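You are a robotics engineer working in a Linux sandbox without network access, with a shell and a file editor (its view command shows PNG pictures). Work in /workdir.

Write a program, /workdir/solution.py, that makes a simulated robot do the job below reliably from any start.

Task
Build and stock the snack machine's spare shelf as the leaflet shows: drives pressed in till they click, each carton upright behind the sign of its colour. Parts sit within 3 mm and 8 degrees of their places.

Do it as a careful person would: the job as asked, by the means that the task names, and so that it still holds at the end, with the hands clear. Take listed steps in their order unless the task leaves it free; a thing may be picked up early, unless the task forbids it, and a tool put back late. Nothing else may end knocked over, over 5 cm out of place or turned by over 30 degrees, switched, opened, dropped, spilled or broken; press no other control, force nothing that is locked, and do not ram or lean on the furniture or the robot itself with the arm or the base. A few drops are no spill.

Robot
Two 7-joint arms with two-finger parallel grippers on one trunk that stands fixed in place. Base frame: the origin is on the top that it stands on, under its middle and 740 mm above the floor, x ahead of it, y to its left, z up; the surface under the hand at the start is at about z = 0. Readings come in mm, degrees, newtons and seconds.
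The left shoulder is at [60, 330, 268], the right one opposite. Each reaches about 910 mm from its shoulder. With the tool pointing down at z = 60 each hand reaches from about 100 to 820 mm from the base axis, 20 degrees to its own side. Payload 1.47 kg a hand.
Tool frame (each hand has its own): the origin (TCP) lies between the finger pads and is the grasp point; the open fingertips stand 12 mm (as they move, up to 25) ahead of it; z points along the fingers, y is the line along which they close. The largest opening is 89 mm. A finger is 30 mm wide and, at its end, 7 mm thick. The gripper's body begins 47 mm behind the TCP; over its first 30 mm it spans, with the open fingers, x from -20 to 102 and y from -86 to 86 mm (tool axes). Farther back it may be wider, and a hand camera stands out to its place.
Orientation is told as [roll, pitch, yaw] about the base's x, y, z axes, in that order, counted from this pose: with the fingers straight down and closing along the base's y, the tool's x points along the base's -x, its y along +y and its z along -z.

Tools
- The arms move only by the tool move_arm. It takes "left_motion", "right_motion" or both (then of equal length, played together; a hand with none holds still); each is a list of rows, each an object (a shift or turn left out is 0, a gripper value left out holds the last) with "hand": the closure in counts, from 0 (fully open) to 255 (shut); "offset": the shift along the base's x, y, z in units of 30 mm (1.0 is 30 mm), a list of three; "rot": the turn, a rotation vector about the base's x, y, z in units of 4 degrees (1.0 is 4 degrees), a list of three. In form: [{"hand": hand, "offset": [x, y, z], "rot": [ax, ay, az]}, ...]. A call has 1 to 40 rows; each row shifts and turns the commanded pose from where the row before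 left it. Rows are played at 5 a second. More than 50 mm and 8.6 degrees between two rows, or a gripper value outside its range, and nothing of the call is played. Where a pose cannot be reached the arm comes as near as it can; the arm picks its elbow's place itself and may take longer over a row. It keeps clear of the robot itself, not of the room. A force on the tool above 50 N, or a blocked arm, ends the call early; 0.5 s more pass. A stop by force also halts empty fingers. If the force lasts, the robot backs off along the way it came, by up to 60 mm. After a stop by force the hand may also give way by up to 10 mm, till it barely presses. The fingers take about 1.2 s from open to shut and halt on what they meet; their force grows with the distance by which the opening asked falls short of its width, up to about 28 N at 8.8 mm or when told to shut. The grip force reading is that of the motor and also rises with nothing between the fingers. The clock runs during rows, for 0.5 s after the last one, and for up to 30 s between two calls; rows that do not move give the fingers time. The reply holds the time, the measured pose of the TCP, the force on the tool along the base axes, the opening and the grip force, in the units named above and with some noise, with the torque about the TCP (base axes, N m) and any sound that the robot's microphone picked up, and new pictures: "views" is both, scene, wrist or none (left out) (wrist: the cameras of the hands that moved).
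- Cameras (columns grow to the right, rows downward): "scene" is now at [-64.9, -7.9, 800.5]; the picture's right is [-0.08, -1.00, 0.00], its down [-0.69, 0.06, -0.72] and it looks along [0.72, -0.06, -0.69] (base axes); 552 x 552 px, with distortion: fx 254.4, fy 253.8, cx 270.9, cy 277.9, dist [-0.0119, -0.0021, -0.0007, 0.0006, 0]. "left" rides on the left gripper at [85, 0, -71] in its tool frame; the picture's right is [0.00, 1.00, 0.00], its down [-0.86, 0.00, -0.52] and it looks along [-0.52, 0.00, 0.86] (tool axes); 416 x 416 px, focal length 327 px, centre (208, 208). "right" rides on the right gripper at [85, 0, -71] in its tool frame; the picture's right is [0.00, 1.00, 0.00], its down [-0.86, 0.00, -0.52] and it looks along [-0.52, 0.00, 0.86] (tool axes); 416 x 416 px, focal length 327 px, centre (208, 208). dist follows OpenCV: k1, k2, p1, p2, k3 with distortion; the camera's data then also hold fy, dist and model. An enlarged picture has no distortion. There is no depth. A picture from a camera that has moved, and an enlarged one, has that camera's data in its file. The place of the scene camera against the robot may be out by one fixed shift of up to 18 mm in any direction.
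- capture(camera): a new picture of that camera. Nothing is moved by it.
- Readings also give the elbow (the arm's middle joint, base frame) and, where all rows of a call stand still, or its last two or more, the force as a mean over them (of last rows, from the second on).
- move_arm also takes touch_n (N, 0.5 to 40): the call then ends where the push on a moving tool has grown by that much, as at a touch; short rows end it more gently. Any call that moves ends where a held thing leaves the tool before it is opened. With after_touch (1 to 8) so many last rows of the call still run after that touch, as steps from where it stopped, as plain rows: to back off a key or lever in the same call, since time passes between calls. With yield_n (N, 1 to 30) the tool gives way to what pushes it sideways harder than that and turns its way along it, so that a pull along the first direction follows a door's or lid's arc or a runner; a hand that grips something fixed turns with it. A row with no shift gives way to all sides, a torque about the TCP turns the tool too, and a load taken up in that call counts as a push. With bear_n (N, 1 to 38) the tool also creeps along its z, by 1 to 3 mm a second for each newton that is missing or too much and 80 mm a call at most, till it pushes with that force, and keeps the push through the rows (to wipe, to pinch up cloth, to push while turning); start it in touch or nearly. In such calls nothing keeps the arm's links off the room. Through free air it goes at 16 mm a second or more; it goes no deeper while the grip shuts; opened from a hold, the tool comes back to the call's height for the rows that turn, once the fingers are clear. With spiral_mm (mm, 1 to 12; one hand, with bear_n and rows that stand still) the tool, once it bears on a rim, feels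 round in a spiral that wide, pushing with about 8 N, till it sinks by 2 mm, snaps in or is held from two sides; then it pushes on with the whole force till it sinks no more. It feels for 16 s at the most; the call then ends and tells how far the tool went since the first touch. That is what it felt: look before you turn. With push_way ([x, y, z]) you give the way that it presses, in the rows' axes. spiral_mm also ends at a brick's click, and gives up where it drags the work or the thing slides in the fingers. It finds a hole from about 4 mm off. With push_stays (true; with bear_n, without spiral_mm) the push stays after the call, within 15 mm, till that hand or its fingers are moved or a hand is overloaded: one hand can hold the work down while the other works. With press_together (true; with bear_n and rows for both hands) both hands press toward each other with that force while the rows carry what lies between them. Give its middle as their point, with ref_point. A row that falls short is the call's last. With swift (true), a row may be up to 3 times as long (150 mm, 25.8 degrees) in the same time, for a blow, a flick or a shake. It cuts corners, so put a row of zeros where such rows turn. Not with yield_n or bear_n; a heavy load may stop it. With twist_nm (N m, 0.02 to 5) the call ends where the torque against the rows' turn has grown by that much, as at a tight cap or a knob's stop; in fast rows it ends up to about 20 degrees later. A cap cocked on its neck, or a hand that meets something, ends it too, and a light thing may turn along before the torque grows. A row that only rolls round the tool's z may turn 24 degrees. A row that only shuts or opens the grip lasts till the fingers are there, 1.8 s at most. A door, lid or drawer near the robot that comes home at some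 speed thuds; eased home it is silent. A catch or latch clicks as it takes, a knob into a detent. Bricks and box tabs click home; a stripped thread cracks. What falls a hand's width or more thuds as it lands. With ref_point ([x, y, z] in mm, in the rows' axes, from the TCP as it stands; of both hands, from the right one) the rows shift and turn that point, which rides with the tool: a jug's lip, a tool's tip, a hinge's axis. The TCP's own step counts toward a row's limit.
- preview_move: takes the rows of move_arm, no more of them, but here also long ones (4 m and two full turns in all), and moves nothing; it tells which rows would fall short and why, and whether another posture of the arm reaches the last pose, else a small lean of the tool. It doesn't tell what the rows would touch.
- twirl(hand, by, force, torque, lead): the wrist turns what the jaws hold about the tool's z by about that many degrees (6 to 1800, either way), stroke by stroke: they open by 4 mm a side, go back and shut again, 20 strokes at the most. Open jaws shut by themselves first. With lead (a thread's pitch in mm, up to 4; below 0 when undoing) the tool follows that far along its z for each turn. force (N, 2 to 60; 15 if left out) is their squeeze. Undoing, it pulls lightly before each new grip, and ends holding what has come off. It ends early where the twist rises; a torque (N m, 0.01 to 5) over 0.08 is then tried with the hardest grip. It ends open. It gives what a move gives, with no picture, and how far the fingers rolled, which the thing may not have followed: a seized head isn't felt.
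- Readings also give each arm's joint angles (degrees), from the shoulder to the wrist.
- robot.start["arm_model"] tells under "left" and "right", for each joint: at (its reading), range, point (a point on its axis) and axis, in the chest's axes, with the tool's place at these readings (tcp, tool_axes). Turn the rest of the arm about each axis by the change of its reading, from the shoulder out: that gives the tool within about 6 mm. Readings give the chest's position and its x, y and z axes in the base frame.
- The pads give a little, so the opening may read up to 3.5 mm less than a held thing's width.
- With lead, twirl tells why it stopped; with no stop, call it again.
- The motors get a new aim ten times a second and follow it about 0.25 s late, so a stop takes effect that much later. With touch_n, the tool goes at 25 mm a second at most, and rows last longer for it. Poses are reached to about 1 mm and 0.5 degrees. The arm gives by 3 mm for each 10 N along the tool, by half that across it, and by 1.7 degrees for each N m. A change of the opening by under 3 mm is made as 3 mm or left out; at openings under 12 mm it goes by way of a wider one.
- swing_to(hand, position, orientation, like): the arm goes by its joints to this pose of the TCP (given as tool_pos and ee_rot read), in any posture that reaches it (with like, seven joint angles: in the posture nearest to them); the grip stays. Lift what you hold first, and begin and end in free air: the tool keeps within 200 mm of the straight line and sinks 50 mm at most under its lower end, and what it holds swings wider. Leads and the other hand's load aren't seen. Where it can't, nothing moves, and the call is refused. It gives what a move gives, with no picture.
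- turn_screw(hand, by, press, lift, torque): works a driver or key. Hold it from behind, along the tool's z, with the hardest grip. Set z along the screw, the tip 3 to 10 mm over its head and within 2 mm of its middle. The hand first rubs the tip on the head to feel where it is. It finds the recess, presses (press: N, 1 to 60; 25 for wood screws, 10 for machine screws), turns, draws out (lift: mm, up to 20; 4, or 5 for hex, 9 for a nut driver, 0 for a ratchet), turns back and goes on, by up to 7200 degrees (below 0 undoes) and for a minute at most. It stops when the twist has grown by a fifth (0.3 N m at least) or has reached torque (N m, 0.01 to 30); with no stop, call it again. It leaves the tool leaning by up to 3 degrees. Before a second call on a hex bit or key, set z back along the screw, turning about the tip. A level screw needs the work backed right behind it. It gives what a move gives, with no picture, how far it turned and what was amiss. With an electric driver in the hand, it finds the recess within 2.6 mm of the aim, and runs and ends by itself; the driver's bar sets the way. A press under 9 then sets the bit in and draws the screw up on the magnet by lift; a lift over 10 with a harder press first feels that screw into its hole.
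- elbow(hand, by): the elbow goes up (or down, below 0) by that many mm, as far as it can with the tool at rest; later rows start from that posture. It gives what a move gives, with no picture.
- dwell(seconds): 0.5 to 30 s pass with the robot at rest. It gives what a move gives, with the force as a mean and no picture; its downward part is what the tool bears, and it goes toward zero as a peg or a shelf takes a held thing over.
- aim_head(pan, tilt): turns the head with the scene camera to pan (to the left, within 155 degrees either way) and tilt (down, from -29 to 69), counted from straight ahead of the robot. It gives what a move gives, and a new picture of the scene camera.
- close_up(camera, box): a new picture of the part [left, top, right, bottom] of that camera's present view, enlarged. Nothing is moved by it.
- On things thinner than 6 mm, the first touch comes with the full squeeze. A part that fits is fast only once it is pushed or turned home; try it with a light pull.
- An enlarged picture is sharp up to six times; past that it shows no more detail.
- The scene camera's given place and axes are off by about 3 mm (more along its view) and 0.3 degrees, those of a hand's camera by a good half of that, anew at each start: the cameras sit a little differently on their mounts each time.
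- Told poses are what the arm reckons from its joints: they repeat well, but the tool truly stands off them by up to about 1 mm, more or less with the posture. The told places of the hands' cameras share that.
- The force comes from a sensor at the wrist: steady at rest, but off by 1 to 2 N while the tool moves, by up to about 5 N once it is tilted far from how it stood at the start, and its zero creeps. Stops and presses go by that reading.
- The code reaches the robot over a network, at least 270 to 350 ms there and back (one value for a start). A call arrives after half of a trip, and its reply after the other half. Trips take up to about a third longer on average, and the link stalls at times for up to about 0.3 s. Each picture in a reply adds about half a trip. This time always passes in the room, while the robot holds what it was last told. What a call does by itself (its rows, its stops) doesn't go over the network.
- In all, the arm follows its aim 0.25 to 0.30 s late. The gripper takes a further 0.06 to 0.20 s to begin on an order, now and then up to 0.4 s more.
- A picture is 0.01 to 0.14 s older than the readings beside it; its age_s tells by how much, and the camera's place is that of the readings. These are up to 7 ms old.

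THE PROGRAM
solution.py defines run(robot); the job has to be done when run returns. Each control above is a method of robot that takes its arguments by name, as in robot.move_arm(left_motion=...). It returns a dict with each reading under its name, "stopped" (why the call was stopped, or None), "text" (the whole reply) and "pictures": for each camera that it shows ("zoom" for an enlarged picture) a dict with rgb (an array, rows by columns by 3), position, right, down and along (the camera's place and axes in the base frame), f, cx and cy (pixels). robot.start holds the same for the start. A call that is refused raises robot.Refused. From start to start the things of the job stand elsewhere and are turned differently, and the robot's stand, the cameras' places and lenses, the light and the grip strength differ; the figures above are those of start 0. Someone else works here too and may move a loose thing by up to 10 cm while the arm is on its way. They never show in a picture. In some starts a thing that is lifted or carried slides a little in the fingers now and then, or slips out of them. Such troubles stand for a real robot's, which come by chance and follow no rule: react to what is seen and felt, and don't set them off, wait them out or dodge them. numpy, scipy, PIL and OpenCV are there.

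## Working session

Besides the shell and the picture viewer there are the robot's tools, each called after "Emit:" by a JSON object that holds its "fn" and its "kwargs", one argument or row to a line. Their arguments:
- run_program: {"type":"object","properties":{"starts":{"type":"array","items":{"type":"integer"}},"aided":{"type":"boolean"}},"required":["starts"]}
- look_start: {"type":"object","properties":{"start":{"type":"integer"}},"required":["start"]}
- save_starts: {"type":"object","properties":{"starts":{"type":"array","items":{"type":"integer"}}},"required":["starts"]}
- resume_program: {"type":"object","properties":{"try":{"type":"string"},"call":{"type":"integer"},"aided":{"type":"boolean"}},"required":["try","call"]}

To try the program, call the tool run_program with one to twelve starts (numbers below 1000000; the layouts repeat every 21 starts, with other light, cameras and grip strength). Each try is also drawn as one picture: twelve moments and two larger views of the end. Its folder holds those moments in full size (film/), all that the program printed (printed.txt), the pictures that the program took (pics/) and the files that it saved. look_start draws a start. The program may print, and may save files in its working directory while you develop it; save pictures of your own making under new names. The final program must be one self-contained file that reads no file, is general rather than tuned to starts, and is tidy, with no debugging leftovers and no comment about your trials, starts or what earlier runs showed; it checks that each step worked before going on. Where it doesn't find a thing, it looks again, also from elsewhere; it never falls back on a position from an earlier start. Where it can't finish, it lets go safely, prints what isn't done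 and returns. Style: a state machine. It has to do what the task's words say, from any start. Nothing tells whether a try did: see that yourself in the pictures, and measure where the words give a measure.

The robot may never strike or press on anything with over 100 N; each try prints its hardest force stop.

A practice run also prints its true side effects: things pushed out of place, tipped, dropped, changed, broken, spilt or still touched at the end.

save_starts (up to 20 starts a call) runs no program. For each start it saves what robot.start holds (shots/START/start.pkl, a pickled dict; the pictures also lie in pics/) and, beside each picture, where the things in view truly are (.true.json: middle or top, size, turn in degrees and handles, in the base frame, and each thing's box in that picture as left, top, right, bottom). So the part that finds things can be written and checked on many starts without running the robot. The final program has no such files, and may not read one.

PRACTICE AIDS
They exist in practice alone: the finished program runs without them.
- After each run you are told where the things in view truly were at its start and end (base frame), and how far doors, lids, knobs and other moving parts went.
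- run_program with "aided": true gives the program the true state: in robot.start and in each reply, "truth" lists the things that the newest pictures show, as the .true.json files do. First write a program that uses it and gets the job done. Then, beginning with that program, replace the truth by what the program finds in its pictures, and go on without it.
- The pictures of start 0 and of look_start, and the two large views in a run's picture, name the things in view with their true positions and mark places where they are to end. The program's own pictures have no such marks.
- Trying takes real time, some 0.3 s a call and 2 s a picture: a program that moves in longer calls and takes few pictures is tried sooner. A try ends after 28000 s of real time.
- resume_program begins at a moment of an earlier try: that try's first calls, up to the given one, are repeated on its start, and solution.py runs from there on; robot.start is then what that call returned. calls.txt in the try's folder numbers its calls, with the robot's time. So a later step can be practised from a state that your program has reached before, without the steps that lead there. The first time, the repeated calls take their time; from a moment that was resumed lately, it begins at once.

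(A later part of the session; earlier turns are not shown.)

Emit:
{"fn": "run_program", "kwargs": {
  "starts": [20,211,233,255,277,299,321,343,365,387,409,431]
}}

```text
start 20: the program ran to its end; ended at 1141 s after 531 calls; force stops 0; side effects: none; picture: runs/032_start20/film.png
truly, at the start (base frame, mm): snack shelf deck middle [455.0, 24.0, 10.0], turned 88.0 degrees; lane divider middle [420.0, -365.0, 32.0], turned 90.0 degrees; lane divider middle [420.0, -305.0, 32.0], turned 90.0 degrees; lane divider middle [420.0, -245.0, 32.0], turned 90.0 degrees; lane divider middle [420.0, -185.0, 32.0], turned 90.0 degrees; front guard middle [540.0, -275.0, 25.0], turned 90.0 degrees; blue lane sign middle [600.0, -190.0, 22.0], turned 90.0 degrees; red lane sign middle [600.0, -360.0, 22.0], turned 90.0 degrees; green lane sign middle [600.0, -275.0, 22.0], turned 90.0 degrees; orange snack pusher middle [629.0, 107.0, 31.0], turned -86.0 degrees; blue snack carton middle [395.0, 420.0, 56.0], turned 90.0 degrees; orange snack pusher middle [538.0, 340.0, 39.0], turned 82.0 degrees; red snack carton middle [395.0, 250.0, 56.0], turned 90.0 degrees; orange snack pusher middle [471.0, 435.0, 39.0], turned 38.0 degrees; green snack carton middle [410.0, 345.0, 56.0], turned -4.0 degrees; lane drive middle [575.0, 266.0, 23.0], turned -130.0 degrees
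truly, at the end (base frame, mm): snack shelf deck middle [455.0, 24.0, 10.0], turned 88.0 degrees; lane divider middle [447.0, 152.0, 31.0], turned -92.0 degrees; lane divider middle [440.0, -17.0, 31.0], turned -92.0 degrees; lane divider middle [444.0, 67.0, 31.0], turned 88.0 degrees; lane divider middle [436.0, -102.0, 31.0], turned -93.0 degrees; front guard middle [518.0, 21.0, 24.0], turned -92.0 degrees; blue lane sign middle [539.0, -65.0, 21.0], turned 87.0 degrees; red lane sign middle [543.0, 21.0, 21.0], turned -93.0 degrees; green lane sign middle [546.0, 106.0, 21.0], turned -93.0 degrees; orange snack pusher middle [453.0, -61.0, 38.0], turned 88.0 degrees; blue snack carton middle [491.0, -63.0, 55.0], turned 88.0 degrees; orange snack pusher middle [457.0, 24.0, 38.0], turned 88.0 degrees; red snack carton middle [495.0, 22.0, 55.0], turned 87.0 degrees; orange snack pusher middle [461.0, 109.0, 38.0], turned 88.0 degrees; green snack carton middle [498.0, 107.0, 55.0], turned -93.0 degrees; lane drive middle [387.0, -58.0, 27.0], turned 88.0 degrees
lanes from left to right: blue, red, green
drive is in its place
drive slipped out of the fingers
drive is in its place
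drive is in its place
pusher is in its place
pusher is in its place
pusher is in its place
divider is in its place
divider is in its place
divider is in its place
divider is in its place
guard is in its place
blue sign is in its place
red sign is in its place
green sign is in its place
blue carton is in its place
green carton is in its place
red carton is in its place
the shelf is built and stocked

start 211: the program ran to its end; ended at 1210 s after 563 calls; force stops 0; side effects: none; picture: runs/032_start211/film.png
truly, at the start (base frame, mm): snack shelf deck middle [502.0, 7.0, 10.0], turned 9.0 degrees; lane divider middle [420.0, -365.0, 32.0], turned 90.0 degrees; lane divider middle [420.0, -305.0, 32.0], turned 90.0 degrees; lane divider middle [420.0, -245.0, 32.0], turned 90.0 degrees; lane divider middle [420.0, -185.0, 32.0], turned 90.0 degrees; front guard middle [540.0, -275.0, 25.0], turned 90.0 degrees; blue lane sign middle [600.0, -190.0, 22.0], turned 90.0 degrees; red lane sign middle [600.0, -360.0, 22.0], turned 90.0 degrees; green lane sign middle [600.0, -275.0, 22.0], turned 90.0 degrees; orange snack pusher middle [460.0, 248.0, 39.0], turned -115.0 degrees; blue snack carton middle [395.0, 420.0, 56.0], turned 90.0 degrees; orange snack pusher middle [504.0, 335.0, 39.0], turned 90.0 degrees; red snack carton middle [395.0, 250.0, 56.0], turned 90.0 degrees; orange snack pusher middle [506.0, 421.0, 39.0], turned -53.0 degrees; green snack carton middle [395.0, 335.0, 56.0], turned 90.0 degrees; lane drive middle [590.0, 250.0, 28.0], turned 90.0 degrees
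truly, at the end (base frame, mm): snack shelf deck middle [502.0, 7.0, 10.0], turned 9.0 degrees; lane divider middle [543.0, 27.0, 31.0], turned -171.0 degrees; lane divider middle [627.0, 39.0, 31.0], turned 9.0 degrees; lane divider middle [459.0, 14.0, 31.0], turned -171.0 degrees; lane divider middle [374.0, 1.0, 31.0], turned 9.0 degrees; front guard middle [512.0, -56.0, 24.0], turned -171.0 degrees; blue lane sign middle [432.0, -93.0, 21.0], turned 8.0 degrees; red lane sign middle [516.0, -80.0, 21.0], turned 9.0 degrees; green lane sign middle [600.0, -67.0, 21.0], turned -172.0 degrees; orange snack pusher middle [503.0, 4.0, 38.0], turned 9.0 degrees; blue snack carton middle [423.0, -46.0, 55.0], turned -171.0 degrees; orange snack pusher middle [419.0, -9.0, 38.0], turned 9.0 degrees; red snack carton middle [507.0, -32.0, 55.0], turned 8.0 degrees; orange snack pusher middle [586.0, 17.0, 38.0], turned 9.0 degrees; green snack carton middle [593.0, -20.0, 55.0], turned 9.0 degrees; lane drive middle [493.0, 70.0, 27.0], turned -171.0 degrees
lanes from left to right: blue, red, green
drive is in its place
drive is in its place
drive is in its place
pusher is in its place
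pusher is in its place
pusher slipped out of the fingers
pusher is in its place
divider is in its place
divider is in its place
divider is in its place
divider is in its place
guard is in its place
red sign is in its place
blue sign is in its place
green sign is in its place
red carton is in its place
blue carton is in its place
green carton is in its place
divider is in its place
the shelf is built and stocked

start 233: the program ran to its end; ended at 985 s after 462 calls; force stops 0; side effects: none; picture: runs/032_start233/film.png
truly, at the start (base frame, mm): snack shelf deck middle [495.0, -88.0, 10.0], turned 179.0 degrees; lane divider middle [420.0, -465.0, 32.0], turned 90.0 degrees; lane divider middle [420.0, -405.0, 32.0], turned 90.0 degrees; lane divider middle [420.0, -345.0, 32.0], turned 90.0 degrees; lane divider middle [420.0, -285.0, 32.0], turned 90.0 degrees; front guard middle [540.0, -375.0, 25.0], turned 90.0 degrees; blue lane sign middle [600.0, -290.0, 22.0], turned 90.0 degrees; red lane sign middle [600.0, -460.0, 22.0], turned 90.0 degrees; green lane sign middle [600.0, -375.0, 22.0], turned 90.0 degrees; orange snack pusher middle [606.0, 53.0, 31.0], turned -16.0 degrees; blue snack carton middle [395.0, 320.0, 56.0], turned 90.0 degrees; orange snack pusher middle [479.0, 245.0, 39.0], turned 84.0 degrees; red snack carton middle [411.0, 135.0, 56.0], turned 45.0 degrees; orange snack pusher middle [686.0, 329.0, 20.0], turned 89.0 degrees; green snack carton middle [399.0, 228.0, 56.0], turned -22.0 degrees; lane drive middle [590.0, 150.0, 28.0], turned 90.0 degrees
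truly, at the end (base frame, mm): snack shelf deck middle [495.0, -88.0, 10.0], turned 179.0 degrees; lane divider middle [367.0, -99.0, 31.0], turned 179.0 degrees; lane divider middle [621.0, -103.0, 31.0], turned -1.0 degrees; lane divider middle [537.0, -102.0, 31.0], turned 179.0 degrees; lane divider middle [452.0, -100.0, 31.0], turned -1.0 degrees; front guard middle [496.0, -25.0, 24.0], turned -1.0 degrees; blue lane sign middle [581.0, -1.0, 21.0], turned -1.0 degrees; red lane sign middle [496.0, 0.0, 21.0], turned 0.0 degrees; green lane sign middle [410.0, 1.0, 21.0], turned 179.0 degrees; orange snack pusher middle [580.0, -87.0, 38.0], turned 180.0 degrees; blue snack carton middle [579.0, -50.0, 55.0], turned 179.0 degrees; orange snack pusher middle [495.0, -86.0, 38.0], turned 179.0 degrees; red snack carton middle [495.0, -48.0, 55.0], turned 179.0 degrees; orange snack pusher middle [410.0, -85.0, 38.0], turned 179.0 degrees; green snack carton middle [412.0, -47.0, 55.0], turned -1.0 degrees; lane drive middle [579.0, -153.0, 27.0], turned 179.0 degrees
lanes from left to right: blue, red, green
drive is in its place
drive is in its place
drive is in its place
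pusher is in its place
pusher is in its place
pusher is in its place
divider is in its place
divider is in its place
divider is in its place
divider is in its place
guard is in its place
red sign is in its place
green sign is in its place
blue sign is in its place
green carton is in its place
red carton is in its place
blue carton is in its place
the shelf is built and stocked

start 255: the program ran to its end; ended at 1042 s after 496 calls; force stops 0; side effects: none; picture: runs/032_start255/film.png
truly, at the start (base frame, mm): snack shelf deck middle [487.0, -51.0, 10.0], turned -171.0 degrees; lane divider middle [420.0, -465.0, 32.0], turned 90.0 degrees; lane divider middle [420.0, -405.0, 32.0], turned 90.0 degrees; lane divider middle [420.0, -345.0, 32.0], turned 90.0 degrees; lane divider middle [420.0, -285.0, 32.0], turned 90.0 degrees; front guard middle [540.0, -375.0, 25.0], turned 90.0 degrees; blue lane sign middle [600.0, -290.0, 22.0], turned 90.0 degrees; red lane sign middle [600.0, -460.0, 22.0], turned 90.0 degrees; green lane sign middle [600.0, -375.0, 22.0], turned 90.0 degrees; orange snack pusher middle [666.0, 176.0, 34.0], turned -11.0 degrees; blue snack carton middle [395.0, 320.0, 56.0], turned 90.0 degrees; orange snack pusher middle [504.0, 235.0, 39.0], turned 90.0 degrees; red snack carton middle [395.0, 150.0, 56.0], turned 90.0 degrees; orange snack pusher middle [521.0, 335.0, 39.0], turned 93.0 degrees; green snack carton middle [397.0, 219.0, 56.0], turned -178.0 degrees; lane drive middle [590.0, 150.0, 28.0], turned 90.0 degrees
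truly, at the end (base frame, mm): snack shelf deck middle [486.0, -51.0, 10.0], turned -171.0 degrees; lane divider middle [531.0, -57.0, 31.0], turned 9.0 degrees; lane divider middle [447.0, -71.0, 31.0], turned 9.0 degrees; lane divider middle [363.0, -85.0, 31.0], turned 9.0 degrees; lane divider middle [615.0, -44.0, 31.0], turned -171.0 degrees; front guard middle [477.0, 12.0, 24.0], turned 9.0 degrees; blue lane sign middle [556.0, 49.0, 21.0], turned -171.0 degrees; red lane sign middle [473.0, 36.0, 21.0], turned -171.0 degrees; green lane sign middle [388.0, 23.0, 21.0], turned -171.0 degrees; orange snack pusher middle [570.0, -35.0, 38.0], turned -171.0 degrees; blue snack carton middle [565.0, 1.0, 55.0], turned -170.0 degrees; orange snack pusher middle [486.0, -48.0, 38.0], turned -171.0 degrees; red snack carton middle [481.0, -11.0, 55.0], turned 9.0 degrees; orange snack pusher middle [403.0, -63.0, 38.0], turned -171.0 degrees; green snack carton middle [396.0, -26.0, 55.0], turned -170.0 degrees; lane drive middle [496.0, -114.0, 27.0], turned -171.0 degrees
lanes from left to right: blue, red, green
drive is in its place
drive is in its place
drive is in its place
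pusher is in its place
pusher is in its place
pusher is in its place
divider is in its place
divider is in its place
divider is in its place
divider is in its place
guard is in its place
blue sign is in its place
red sign is in its place
green sign is in its place
red carton is in its place
green carton is in its place
blue carton is in its place
the shelf is built and stocked

start 277: the program ran to its end; ended at 1143 s after 533 calls; force stops 0; side effects: none; picture: runs/032_start277/film.png
truly, at the start (base frame, mm): snack shelf deck middle [487.0, -59.0, 10.0], turned 20.0 degrees; lane divider middle [420.0, -465.0, 32.0], turned 90.0 degrees; lane divider middle [420.0, -405.0, 32.0], turned 90.0 degrees; lane divider middle [420.0, -345.0, 32.0], turned 90.0 degrees; lane divider middle [420.0, -285.0, 32.0], turned 90.0 degrees; front guard middle [540.0, -375.0, 25.0], turned 90.0 degrees; blue lane sign middle [600.0, -290.0, 22.0], turned 90.0 degrees; red lane sign middle [600.0, -460.0, 22.0], turned 90.0 degrees; green lane sign middle [600.0, -375.0, 22.0], turned 90.0 degrees; orange snack pusher middle [504.0, 150.0, 39.0], turned 90.0 degrees; blue snack carton middle [395.0, 320.0, 56.0], turned 90.0 degrees; orange snack pusher middle [504.0, 235.0, 39.0], turned 90.0 degrees; red snack carton middle [395.0, 150.0, 56.0], turned 90.0 degrees; orange snack pusher middle [475.0, 356.0, 39.0], turned -160.0 degrees; green snack carton middle [395.0, 235.0, 56.0], turned 90.0 degrees; lane drive middle [599.0, 167.0, 23.0], turned -9.0 degrees
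truly, at the end (base frame, mm): snack shelf deck middle [487.0, -59.0, 10.0], turned 20.0 degrees; lane divider middle [523.0, -33.0, 31.0], turned 20.0 degrees; lane divider middle [443.0, -61.0, 31.0], turned 20.0 degrees; lane divider middle [602.0, -3.0, 31.0], turned 20.0 degrees; lane divider middle [363.0, -91.0, 31.0], turned 20.0 degrees; front guard middle [509.0, -118.0, 24.0], turned -160.0 degrees; blue lane sign middle [438.0, -171.0, 21.0], turned 20.0 degrees; red lane sign middle [517.0, -141.0, 21.0], turned -160.0 degrees; green lane sign middle [598.0, -112.0, 21.0], turned -160.0 degrees; orange snack pusher middle [407.0, -90.0, 38.0], turned 20.0 degrees; blue snack carton middle [420.0, -125.0, 55.0], turned -159.0 degrees; orange snack pusher middle [487.0, -61.0, 38.0], turned 20.0 degrees; red snack carton middle [500.0, -95.0, 55.0], turned -160.0 degrees; orange snack pusher middle [568.0, -32.0, 38.0], turned 20.0 degrees; green snack carton middle [580.0, -66.0, 55.0], turned 20.0 degrees; lane drive middle [385.0, -28.0, 27.0], turned 20.0 degrees
lanes from left to right: blue, red, green
drive is in its place
drive is in its place
drive is in its place
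pusher is in its place
pusher is in its place
pusher is in its place
divider is in its place
divider is in its place
divider is in its place
divider is in its place
guard is in its place
red sign is in its place
blue sign is in its place
green sign is in its place
blue carton is in its place
green carton is in its place
red carton is in its place
the shelf is built and stocked

start 299: the program ran to its end; ended at 958 s after 458 calls; force stops 0; side effects: none; picture: runs/032_start299/film.png
truly, at the start (base frame, mm): snack shelf deck middle [490.0, -72.0, 10.0], turned 94.0 degrees; lane divider middle [420.0, -465.0, 32.0], turned 90.0 degrees; lane divider middle [420.0, -405.0, 32.0], turned 90.0 degrees; lane divider middle [420.0, -345.0, 32.0], turned 90.0 degrees; lane divider middle [420.0, -285.0, 32.0], turned 90.0 degrees; front guard middle [540.0, -375.0, 25.0], turned 90.0 degrees; blue lane sign middle [600.0, -290.0, 22.0], turned 90.0 degrees; red lane sign middle [600.0, -460.0, 22.0], turned 90.0 degrees; green lane sign middle [600.0, -375.0, 22.0], turned 90.0 degrees; orange snack pusher middle [664.0, 165.0, 35.0], turned -133.0 degrees; blue snack carton middle [395.0, 320.0, 56.0], turned 90.0 degrees; orange snack pusher middle [505.0, 235.0, 39.0], turned 90.0 degrees; red snack carton middle [409.0, 142.0, 56.0], turned -90.0 degrees; orange snack pusher middle [465.0, 313.0, 39.0], turned 60.0 degrees; green snack carton middle [395.0, 235.0, 56.0], turned 90.0 degrees; lane drive middle [590.0, 150.0, 28.0], turned 90.0 degrees
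truly, at the end (base frame, mm): snack shelf deck middle [490.0, -72.0, 10.0], turned 94.0 degrees; lane divider middle [479.0, -116.0, 31.0], turned 94.0 degrees; lane divider middle [474.0, -30.0, 31.0], turned 94.0 degrees; lane divider middle [468.0, 55.0, 31.0], turned 94.0 degrees; lane divider middle [485.0, -200.0, 31.0], turned -86.0 degrees; front guard middle [553.0, -68.0, 24.0], turned 94.0 degrees; blue lane sign middle [583.0, -151.0, 21.0], turned -87.0 degrees; red lane sign middle [578.0, -66.0, 21.0], turned 94.0 degrees; green lane sign middle [572.0, 19.0, 21.0], turned 93.0 degrees; orange snack pusher middle [487.0, 13.0, 38.0], turned 94.0 degrees; blue snack carton middle [534.0, -155.0, 55.0], turned 94.0 degrees; orange snack pusher middle [492.0, -72.0, 38.0], turned 94.0 degrees; red snack carton middle [529.0, -70.0, 55.0], turned -86.0 degrees; orange snack pusher middle [497.0, -156.0, 38.0], turned 93.0 degrees; green snack carton middle [524.0, 15.0, 55.0], turned 94.0 degrees; lane drive middle [431.0, -161.0, 27.0], turned 94.0 degrees
lanes from left to right: blue, red, green
drive is in its place
drive is in its place
drive is in its place
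pusher is in its place
pusher is in its place
pusher is in its place
divider is in its place
divider is in its place
divider is in its place
divider is in its place
guard is in its place
red sign is in its place
blue sign is in its place
green sign is in its place
green carton is in its place
red carton is in its place
blue carton is in its place
the shelf is built and stocked

start 321: the program ran to its end; ended at 1169 s after 562 calls; force stops 0; side effects: none; picture: runs/032_start321/film.png
truly, at the start (base frame, mm): snack shelf deck middle [471.0, 27.0, 10.0], turned 0.0 degrees; lane divider middle [420.0, -365.0, 32.0], turned 90.0 degrees; lane divider middle [420.0, -305.0, 32.0], turned 90.0 degrees; lane divider middle [420.0, -245.0, 32.0], turned 90.0 degrees; lane divider middle [420.0, -185.0, 32.0], turned 90.0 degrees; front guard middle [540.0, -275.0, 25.0], turned 90.0 degrees; blue lane sign middle [600.0, -190.0, 22.0], turned 90.0 degrees; red lane sign middle [600.0, -360.0, 22.0], turned 90.0 degrees; green lane sign middle [600.0, -275.0, 22.0], turned 90.0 degrees; orange snack pusher middle [464.0, 276.0, 39.0], turned 176.0 degrees; blue snack carton middle [385.0, 407.0, 56.0], turned 90.0 degrees; orange snack pusher middle [437.0, 449.0, 39.0], turned 82.0 degrees; red snack carton middle [385.0, 237.0, 56.0], turned 90.0 degrees; orange snack pusher middle [467.0, 345.0, 39.0], turned -69.0 degrees; green snack carton middle [385.0, 322.0, 56.0], turned 90.0 degrees; lane drive middle [580.0, 236.0, 28.0], turned 90.0 degrees
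truly, at the end (base frame, mm): snack shelf deck middle [471.0, 26.0, 10.0], turned 0.0 degrees; lane divider middle [343.0, 39.0, 31.0], turned 0.0 degrees; lane divider middle [428.0, 40.0, 31.0], turned 0.0 degrees; lane divider middle [599.0, 41.0, 31.0], turned -180.0 degrees; lane divider middle [513.0, 40.0, 31.0], turned 0.0 degrees; front guard middle [472.0, -36.0, 24.0], turned 0.0 degrees; blue lane sign middle [386.0, -62.0, 21.0], turned 1.0 degrees; red lane sign middle [471.0, -61.0, 21.0], turned 0.0 degrees; green lane sign middle [556.0, -62.0, 21.0], turned -180.0 degrees; orange snack pusher middle [471.0, 24.0, 38.0], turned 0.0 degrees; blue snack carton middle [384.0, -14.0, 55.0], turned -180.0 degrees; orange snack pusher middle [386.0, 24.0, 38.0], turned 0.0 degrees; red snack carton middle [471.0, -13.0, 55.0], turned 0.0 degrees; orange snack pusher middle [556.0, 24.0, 38.0], turned 0.0 degrees; green snack carton middle [555.0, -13.0, 55.0], turned -180.0 degrees; lane drive middle [556.0, 91.0, 27.0], turned -180.0 degrees
lanes from left to right: blue, red, green
drive is in its place
drive slipped out of the fingers
drive is in its place
drive is in its place
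pusher is in its place
pusher slipped out of the fingers
pusher is in its place
pusher is in its place
divider is in its place
divider is in its place
divider is in its place
divider is in its place
divider is in its place
guard is in its place
green sign is in its place
red sign is in its place
blue sign is in its place
green carton is in its place
red carton is in its place
blue carton is in its place
the shelf is built and stocked

start 343: the program ran to its end; ended at 1034 s after 473 calls; force stops 0; side effects: none; picture: runs/032_start343/film.png
truly, at the start (base frame, mm): snack shelf deck middle [524.0, 31.0, 10.0], turned -81.0 degrees; lane divider middle [420.0, -365.0, 32.0], turned 90.0 degrees; lane divider middle [420.0, -305.0, 32.0], turned 90.0 degrees; lane divider middle [420.0, -245.0, 32.0], turned 90.0 degrees; lane divider middle [420.0, -185.0, 32.0], turned 90.0 degrees; front guard middle [540.0, -275.0, 25.0], turned 90.0 degrees; blue lane sign middle [600.0, -190.0, 22.0], turned 90.0 degrees; red lane sign middle [600.0, -360.0, 22.0], turned 90.0 degrees; green lane sign middle [600.0, -275.0, 22.0], turned 90.0 degrees; orange snack pusher middle [464.0, 253.0, 39.0], turned -133.0 degrees; blue snack carton middle [404.0, 426.0, 56.0], turned -136.0 degrees; orange snack pusher middle [466.0, 335.0, 39.0], turned 107.0 degrees; red snack carton middle [395.0, 250.0, 56.0], turned 90.0 degrees; orange snack pusher middle [496.0, 431.0, 39.0], turned 12.0 degrees; green snack carton middle [395.0, 335.0, 56.0], turned 90.0 degrees; lane drive middle [590.0, 250.0, 28.0], turned 90.0 degrees
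truly, at the end (base frame, mm): snack shelf deck middle [524.0, 31.0, 10.0], turned -81.0 degrees; lane divider middle [544.0, -9.0, 31.0], turned 99.0 degrees; lane divider middle [517.0, 159.0, 31.0], turned 99.0 degrees; lane divider middle [531.0, 76.0, 31.0], turned 99.0 degrees; lane divider middle [557.0, -92.0, 31.0], turned 99.0 degrees; front guard middle [461.0, 21.0, 24.0], turned 99.0 degrees; blue lane sign middle [424.0, 102.0, 21.0], turned -81.0 degrees; red lane sign middle [437.0, 18.0, 21.0], turned -81.0 degrees; green lane sign middle [450.0, -67.0, 21.0], turned -81.0 degrees; orange snack pusher middle [535.0, -53.0, 38.0], turned -81.0 degrees; blue snack carton middle [470.0, 109.0, 55.0], turned 98.0 degrees; orange snack pusher middle [522.0, 30.0, 38.0], turned -81.0 degrees; red snack carton middle [484.0, 25.0, 55.0], turned -81.0 degrees; orange snack pusher middle [509.0, 115.0, 38.0], turned -81.0 degrees; green snack carton middle [497.0, -59.0, 55.0], turned -81.0 degrees; lane drive middle [600.0, -43.0, 27.0], turned 99.0 degrees
lanes from left to right: blue, red, green
drive is in its place
drive is in its place
drive is in its place
pusher is in its place
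pusher is in its place
pusher is in its place
divider is in its place
divider is in its place
divider is in its place
divider is in its place
guard is in its place
red sign is in its place
green sign is in its place
blue sign is in its place
red carton is in its place
green carton is in its place
blue carton is in its place
the shelf is built and stocked

start 365: the program ran to its end; ended at 1106 s after 532 calls; force stops 0; side effects: none; picture: runs/032_start365/film.png
truly, at the start (base frame, mm): snack shelf deck middle [483.0, -34.0, 10.0], turned -3.0 degrees; lane divider middle [420.0, -415.0, 32.0], turned 90.0 degrees; lane divider middle [420.0, -355.0, 32.0], turned 90.0 degrees; lane divider middle [420.0, -295.0, 32.0], turned 90.0 degrees; lane divider middle [420.0, -235.0, 32.0], turned 90.0 degrees; front guard middle [540.0, -325.0, 25.0], turned 90.0 degrees; blue lane sign middle [600.0, -240.0, 22.0], turned 90.0 degrees; red lane sign middle [600.0, -410.0, 22.0], turned 90.0 degrees; green lane sign middle [600.0, -325.0, 22.0], turned 90.0 degrees; orange snack pusher middle [457.0, 177.0, 39.0], turned 32.0 degrees; blue snack carton middle [395.0, 370.0, 56.0], turned 90.0 degrees; orange snack pusher middle [505.0, 285.0, 39.0], turned 90.0 degrees; red snack carton middle [395.0, 200.0, 56.0], turned 90.0 degrees; orange snack pusher middle [462.0, 412.0, 39.0], turned -120.0 degrees; green snack carton middle [395.0, 285.0, 56.0], turned 90.0 degrees; lane drive middle [575.0, 217.0, 23.0], turned -169.0 degrees
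truly, at the end (base frame, mm): snack shelf deck middle [483.0, -34.0, 10.0], turned -3.0 degrees; lane divider middle [611.0, -26.0, 31.0], turned -3.0 degrees; lane divider middle [526.0, -22.0, 31.0], turned -2.0 degrees; lane divider middle [440.0, -19.0, 31.0], turned -3.0 degrees; lane divider middle [356.0, -14.0, 31.0], turned -3.0 degrees; front guard middle [480.0, -96.0, 24.0], turned -3.0 degrees; blue lane sign middle [395.0, -117.0, 21.0], turned -3.0 degrees; red lane sign middle [480.0, -122.0, 21.0], turned -2.0 degrees; green lane sign middle [564.0, -125.0, 21.0], turned -2.0 degrees; orange snack pusher middle [568.0, -40.0, 38.0], turned -2.0 degrees; blue snack carton middle [396.0, -69.0, 55.0], turned -2.0 degrees; orange snack pusher middle [483.0, -36.0, 38.0], turned -2.0 degrees; red snack carton middle [480.0, -73.0, 55.0], turned -2.0 degrees; orange snack pusher middle [398.0, -33.0, 38.0], turned -2.0 degrees; green snack carton middle [567.0, -77.0, 55.0], turned 178.0 degrees; lane drive middle [401.0, 34.0, 27.0], turned 177.0 degrees
lanes from left to right: blue, red, green
drive is in its place
drive is in its place
drive is in its place
pusher is in its place
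pusher is in its place
pusher is in its place
divider is in its place
divider is in its place
divider is in its place
divider is in its place
guard is in its place
green sign is in its place
red sign is in its place
blue sign is in its place
red carton is in its place
green carton is in its place
blue carton is in its place
the shelf is built and stocked

start 387: the program ran to its end; ended at 1177 s after 559 calls; force stops 0; side effects: none; picture: runs/032_start387/film.png
truly, at the start (base frame, mm): snack shelf deck middle [489.0, -113.0, 10.0], turned -2.0 degrees; lane divider middle [420.0, -465.0, 32.0], turned 90.0 degrees; lane divider middle [420.0, -405.0, 32.0], turned 90.0 degrees; lane divider middle [420.0, -345.0, 32.0], turned 90.0 degrees; lane divider middle [420.0, -285.0, 32.0], turned 90.0 degrees; front guard middle [540.0, -375.0, 25.0], turned 90.0 degrees; blue lane sign middle [600.0, -290.0, 22.0], turned 90.0 degrees; red lane sign middle [600.0, -460.0, 22.0], turned 90.0 degrees; green lane sign middle [600.0, -375.0, 22.0], turned 90.0 degrees; orange snack pusher middle [509.0, 96.0, 39.0], turned -141.0 degrees; blue snack carton middle [395.0, 320.0, 56.0], turned 90.0 degrees; orange snack pusher middle [505.0, 235.0, 39.0], turned 90.0 degrees; red snack carton middle [395.0, 150.0, 56.0], turned 90.0 degrees; orange snack pusher middle [448.0, 323.0, 39.0], turned -83.0 degrees; green snack carton middle [395.0, 235.0, 56.0], turned 90.0 degrees; lane drive middle [604.0, 141.0, 23.0], turned -19.0 degrees
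truly, at the end (base frame, mm): snack shelf deck middle [489.0, -113.0, 10.0], turned -2.0 degrees; lane divider middle [362.0, -95.0, 31.0], turned 178.0 degrees; lane divider middle [617.0, -105.0, 31.0], turned -3.0 degrees; lane divider middle [532.0, -102.0, 31.0], turned -2.0 degrees; lane divider middle [447.0, -98.0, 31.0], turned 178.0 degrees; front guard middle [487.0, -176.0, 24.0], turned -3.0 degrees; blue lane sign middle [400.0, -197.0, 21.0], turned -2.0 degrees; red lane sign middle [485.0, -201.0, 21.0], turned -2.0 degrees; green lane sign middle [570.0, -204.0, 21.0], turned -2.0 degrees; orange snack pusher middle [488.0, -116.0, 38.0], turned -2.0 degrees; blue snack carton middle [403.0, -150.0, 55.0], turned -2.0 degrees; orange snack pusher middle [404.0, -112.0, 38.0], turned -2.0 degrees; red snack carton middle [485.0, -153.0, 55.0], turned 178.0 degrees; orange snack pusher middle [574.0, -119.0, 38.0], turned -3.0 degrees; green snack carton middle [572.0, -156.0, 55.0], turned 178.0 degrees; lane drive middle [406.0, -46.0, 27.0], turned -3.0 degrees
lanes from left to right: blue, red, green
drive is in its place
drive is in its place
drive is in its place
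pusher is in its place
pusher is in its place
pusher is in its place
divider is in its place
divider is in its place
divider is in its place
divider is in its place
guard is in its place
red sign is in its place
green sign is in its place
blue sign is in its place
red carton is in its place
blue carton is in its place
green carton is in its place
the shelf is built and stocked

start 409: the program ran to its end; ended at 1160 s after 544 calls; force stops 0; side effects: none; picture: runs/032_start409/film.png
truly, at the start (base frame, mm): snack shelf deck middle [458.0, 25.0, 10.0], turned 94.0 degrees; lane divider middle [420.0, -365.0, 32.0], turned 90.0 degrees; lane divider middle [420.0, -305.0, 32.0], turned 90.0 degrees; lane divider middle [420.0, -245.0, 32.0], turned 90.0 degrees; lane divider middle [420.0, -185.0, 32.0], turned 90.0 degrees; front guard middle [540.0, -275.0, 25.0], turned 90.0 degrees; blue lane sign middle [600.0, -190.0, 22.0], turned 90.0 degrees; red lane sign middle [600.0, -360.0, 22.0], turned 90.0 degrees; green lane sign middle [600.0, -275.0, 22.0], turned 90.0 degrees; orange snack pusher middle [519.0, 218.0, 39.0], turned 16.0 degrees; blue snack carton middle [395.0, 420.0, 56.0], turned 90.0 degrees; orange snack pusher middle [505.0, 335.0, 39.0], turned 90.0 degrees; red snack carton middle [395.0, 250.0, 56.0], turned 90.0 degrees; orange snack pusher middle [505.0, 420.0, 39.0], turned 90.0 degrees; green snack carton middle [395.0, 335.0, 56.0], turned 90.0 degrees; lane drive middle [590.0, 250.0, 28.0], turned 90.0 degrees
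truly, at the end (base frame, mm): snack shelf deck middle [458.0, 25.0, 10.0], turned 94.0 degrees; lane divider middle [441.0, 67.0, 31.0], turned -86.0 degrees; lane divider middle [454.0, -103.0, 31.0], turned 94.0 degrees; lane divider middle [436.0, 152.0, 31.0], turned -86.0 degrees; lane divider middle [447.0, -18.0, 31.0], turned 94.0 degrees; front guard middle [521.0, 29.0, 24.0], turned -86.0 degrees; blue lane sign middle [552.0, -54.0, 21.0], turned 94.0 degrees; red lane sign middle [546.0, 31.0, 21.0], turned -87.0 degrees; green lane sign middle [540.0, 116.0, 21.0], turned -86.0 degrees; orange snack pusher middle [454.0, 110.0, 38.0], turned 94.0 degrees; blue snack carton middle [504.0, -57.0, 55.0], turned -86.0 degrees; orange snack pusher middle [461.0, 25.0, 38.0], turned 94.0 degrees; red snack carton middle [496.0, 27.0, 55.0], turned 94.0 degrees; orange snack pusher middle [467.0, -60.0, 38.0], turned 94.0 degrees; green snack carton middle [490.0, 113.0, 55.0], turned 94.0 degrees; lane drive middle [400.0, -64.0, 27.0], turned -86.0 degrees
lanes from left to right: blue, red, green
drive is in its place
drive is in its place
drive is in its place
pusher slipped out of the fingers
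pusher is in its place
pusher is in its place
pusher is in its place
divider is in its place
divider is in its place
divider is in its place
divider is in its place
guard slipped out of the fingers
guard is in its place
red sign is in its place
green sign is in its place
blue sign is in its place
red carton is in its place
green carton slipped out of the fingers
green carton is in its place
blue carton is in its place
the shelf is built and stocked

start 431: the program ran to its end; ended at 1065 s after 497 calls; force stops 0; side effects: none; picture: runs/032_start431/film.png
truly, at the start (base frame, mm): snack shelf deck middle [532.0, -21.0, 10.0], turned -86.0 degrees; lane divider middle [420.0, -415.0, 32.0], turned 90.0 degrees; lane divider middle [420.0, -355.0, 32.0], turned 90.0 degrees; lane divider middle [420.0, -295.0, 32.0], turned 90.0 degrees; lane divider middle [420.0, -235.0, 32.0], turned 90.0 degrees; front guard middle [540.0, -325.0, 25.0], turned 90.0 degrees; blue lane sign middle [600.0, -240.0, 22.0], turned 90.0 degrees; red lane sign middle [600.0, -410.0, 22.0], turned 90.0 degrees; green lane sign middle [600.0, -325.0, 22.0], turned 90.0 degrees; orange snack pusher middle [536.0, 213.0, 39.0], turned 87.0 degrees; blue snack carton middle [409.0, 385.0, 56.0], turned 1.0 degrees; orange snack pusher middle [505.0, 285.0, 39.0], turned 90.0 degrees; red snack carton middle [395.0, 200.0, 56.0], turned 90.0 degrees; orange snack pusher middle [445.0, 310.0, 39.0], turned 87.0 degrees; green snack carton middle [395.0, 285.0, 56.0], turned 90.0 degrees; lane drive middle [592.0, 217.0, 23.0], turned -177.0 degrees
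truly, at the end (base frame, mm): snack shelf deck middle [532.0, -22.0, 10.0], turned -86.0 degrees; lane divider middle [555.0, -148.0, 31.0], turned 94.0 degrees; lane divider middle [542.0, 22.0, 31.0], turned 94.0 degrees; lane divider middle [535.0, 107.0, 31.0], turned 94.0 degrees; lane divider middle [548.0, -62.0, 31.0], turned -86.0 degrees; front guard middle [469.0, -27.0, 24.0], turned 94.0 degrees; blue lane sign middle [438.0, 57.0, 21.0], turned -85.0 degrees; red lane sign middle [444.0, -28.0, 21.0], turned 95.0 degrees; green lane sign middle [451.0, -113.0, 21.0], turned -85.0 degrees; blue snack carton middle [484.0, 60.0, 55.0], turned -86.0 degrees; orange snack pusher middle [524.0, 63.0, 38.0], turned -86.0 degrees; red snack carton middle [491.0, -25.0, 55.0], turned -86.0 degrees; orange snack pusher middle [530.0, -22.0, 38.0], turned -85.0 degrees; green snack carton middle [498.0, -110.0, 55.0], turned -86.0 degrees; lane drive middle [602.0, -102.0, 27.0], turned 94.0 degrees; lane drive middle [589.0, 68.0, 27.0], turned 94.0 degrees
lanes from left to right: blue, red, green
drive is in its place
drive is in its place
drive is in its place
pusher is in its place
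pusher is in its place
pusher is in its place
divider is in its place
divider is in its place
divider is in its place
divider is in its place
guard is in its place
red sign is in its place
green sign is in its place
blue sign is in its place
green carton is in its place
red carton is in its place
blue carton is in its place
the shelf is built and stocked
```

```bash
cd /workdir; md5sum solution.py; ls runs | tail -15; ls runs/032_start233; ls
```

```text
551d289fba368f4d98ebea1b70b8e698  solution.py
031_start141
031_start143
031_start144
032_start20
032_start211
032_start233
032_start255
032_start277
032_start299
032_start321
032_start343
032_start365
032_start387
032_start409
032_start431
calls.txt
film
film.png
pics
printed.txt
solution.py
base.py
cal.pkl
cases013.pkl
d1.txt
d2.txt
data.py
dev.py
drops.py
dry.py
dry2.py
dump.py
e1.py
e2.py
e3.py
e4.py
ed.py
ev.py
exp1.py
fake.py
lean.pkl
lg.sh
lib.py
m1.py
m2.py
m3.py
m4.py
metro.py
mk.sh
mkcases.py
mkresume.py
mont.py
mount0.npy
mount0r.npy
pics
pk.py
prof
rect.py
replay.py
runs
sheet.py
shots
sim.py
skims.py
slips.py
solution.py
src
src_v1
src_v2
src_v3
src_v4
src_v5
src_v6
src_v7
start0
t1.py
t10.py
t11.py
t12.py
t13.py
t14.py
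t15.py
t16.py
t17.py
t18.py
t19.py
t2.py
t20.py
t21.py
t22.py
t23.py
t24.py
t25.py
t26.py
t27.py
t28.py
t29.py
t3.py
t30.py
t31.py
t32.py
t33.py
t34.py
t35.py
t36.py
t37.py
t38.py
t39.py
t4.py
t40.py
t41.py
t42.py
t43.py
t4b.py
t5.py
t6.py
t7.py
t8.py
t9.py
tcase.py
tclut.py
tconf.py
tik.py
tlay.py
tneg.py
tplan.py
tplate.py
tsol.py
tsolid.py
ttop.py
ttum.py
v
worlds.pkl
```

```bash
cd /workdir; cat runs/032_start233/printed.txt | tail -40; ls runs/032_start233/film; ls runs/032_start233/pics | tail -5; tail -5 runs/032_start233/calls.txt; cat ev.py | head -60
```

```text
lanes from left to right: blue, red, green
drive is in its place
drive is in its place
drive is in its place
pusher is in its place
pusher is in its place
pusher is in its place
divider is in its place
divider is in its place
divider is in its place
divider is in its place
guard is in its place
red sign is in its place
green sign is in its place
blue sign is in its place
green carton is in its place
red carton is in its place
blue carton is in its place
the shelf is built and stocked
00_0s.png
01_34s.png
02_72s.png
03_118s.png
04_168s.png
05_237s.png
06_297s.png
07_421s.png
08_588s.png
09_734s.png
10_861s.png
11_985s.png
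509_zoom.png
513_right.json
513_right.png
515_right.json
515_right.png
458 963.8 s move_arm
459 964.9 s move_arm
460 968.2 s move_arm
461 969.4 s move_arm
462 984.9 s move_arm
import sys,re,glob
for f in sorted(glob.glob(f'runs/{sys.argv[1]}*/log.txt'),key=lambda f:int(re.search(r'start(\d+)',f)[1])):
    out=[]; cur=''
    for l in open(f):
        m=re.match(r'\[(\d+) #(\d+)\] +(.*)',l)
        if not m: continue
        t,s=m[1],m[3]; e=None
        if m2:=re.match(r'CHOOSE > APPROACH (.*?) \[.*to (\w+)',s):
            cur=m2[1].replace(' ','')[-7:]; 
            e='\x00'+cur+('' if m2[2]=='place' else '/'+m2[2])
        elif 'INJECTED' in s: e='inj'
        elif 'held thing left' in s and s.startswith('!'): e='SLIP'+t
        elif 'PRESSED' in s: e='ARMPRESS'+t
        elif s.startswith('!') and 'snap' not in s and 'thud' not in s: e='STOP'+t
        elif 'pop' in s and s.startswith('!'): e='POP'+t
        elif s.startswith('APPROACH > CHOOSE'): e='noconf'+t
        elif s.startswith('GRASP > CHOOSE'): e='nograsp'+t
        elif s.startswith('GRASP > LOST'): e='liftlost'+t
        elif s.startswith('INSERT > ALIGN'): e='miss'
        elif re.match(r'(INSERT|ALIGN|HAND_OVER) > LOST',s): e=s.split()[0].lower()+'lost'+t
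        elif '> PUT_BACK' in s: e='back'+t
        elif s.startswith('sits_right') and 'False' in s: e='sits?'+t
        elif s.startswith('SEARCH >'): e='S'
        elif s.startswith('CHOOSE > CHOOSE'): e='noplan'
        elif s.startswith('SHORT') and 'stopped' not in s: e='short'+t
        elif 'is in its place' in s and 'not done' not in s: e='ok'
        elif s.startswith('SURVEY > SURVEY') or s.startswith('READ_LEAFLET > READ'): e='RESURVEY'
        elif 'PRESS_HOME >' in s: e='presshome'
        elif s.startswith('NUDGE >'): e='NUDGE'+t
        elif s.startswith('STRAIGHTEN >'): e='STR>'+s.split()[2][:3]+t
        elif s.startswith('LEANED'): e='leaned'
        elif s.startswith('MAKEWAY'): e='MW'+('+' if 'True' in s else '-')+t
        elif 'broke off' in s: e='BROKE'+t
        elif 'MOVED' in s: e='TRAYMOVED'+t
        elif s.startswith('NEAR'): e='NEAR'+t
        elif 'CRASH' in s or 'LIMIT' in s: e='CRASH'
        if e: out.append(e)
    txt=' '.join(out); txt=re.sub(r'\x00\w+ ok ?(?=\x00|$)','.',txt); txt=re.sub(r'(\w+ )\1+',lambda m:m[1].strip()+'*%d '%(len(m[0])//len(m[1])),txt).replace('\x00','| ')
    print(f.split('/')[1][4:],txt[:int(sys.argv[2]) if len(sys.argv)>2 else 420])
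```

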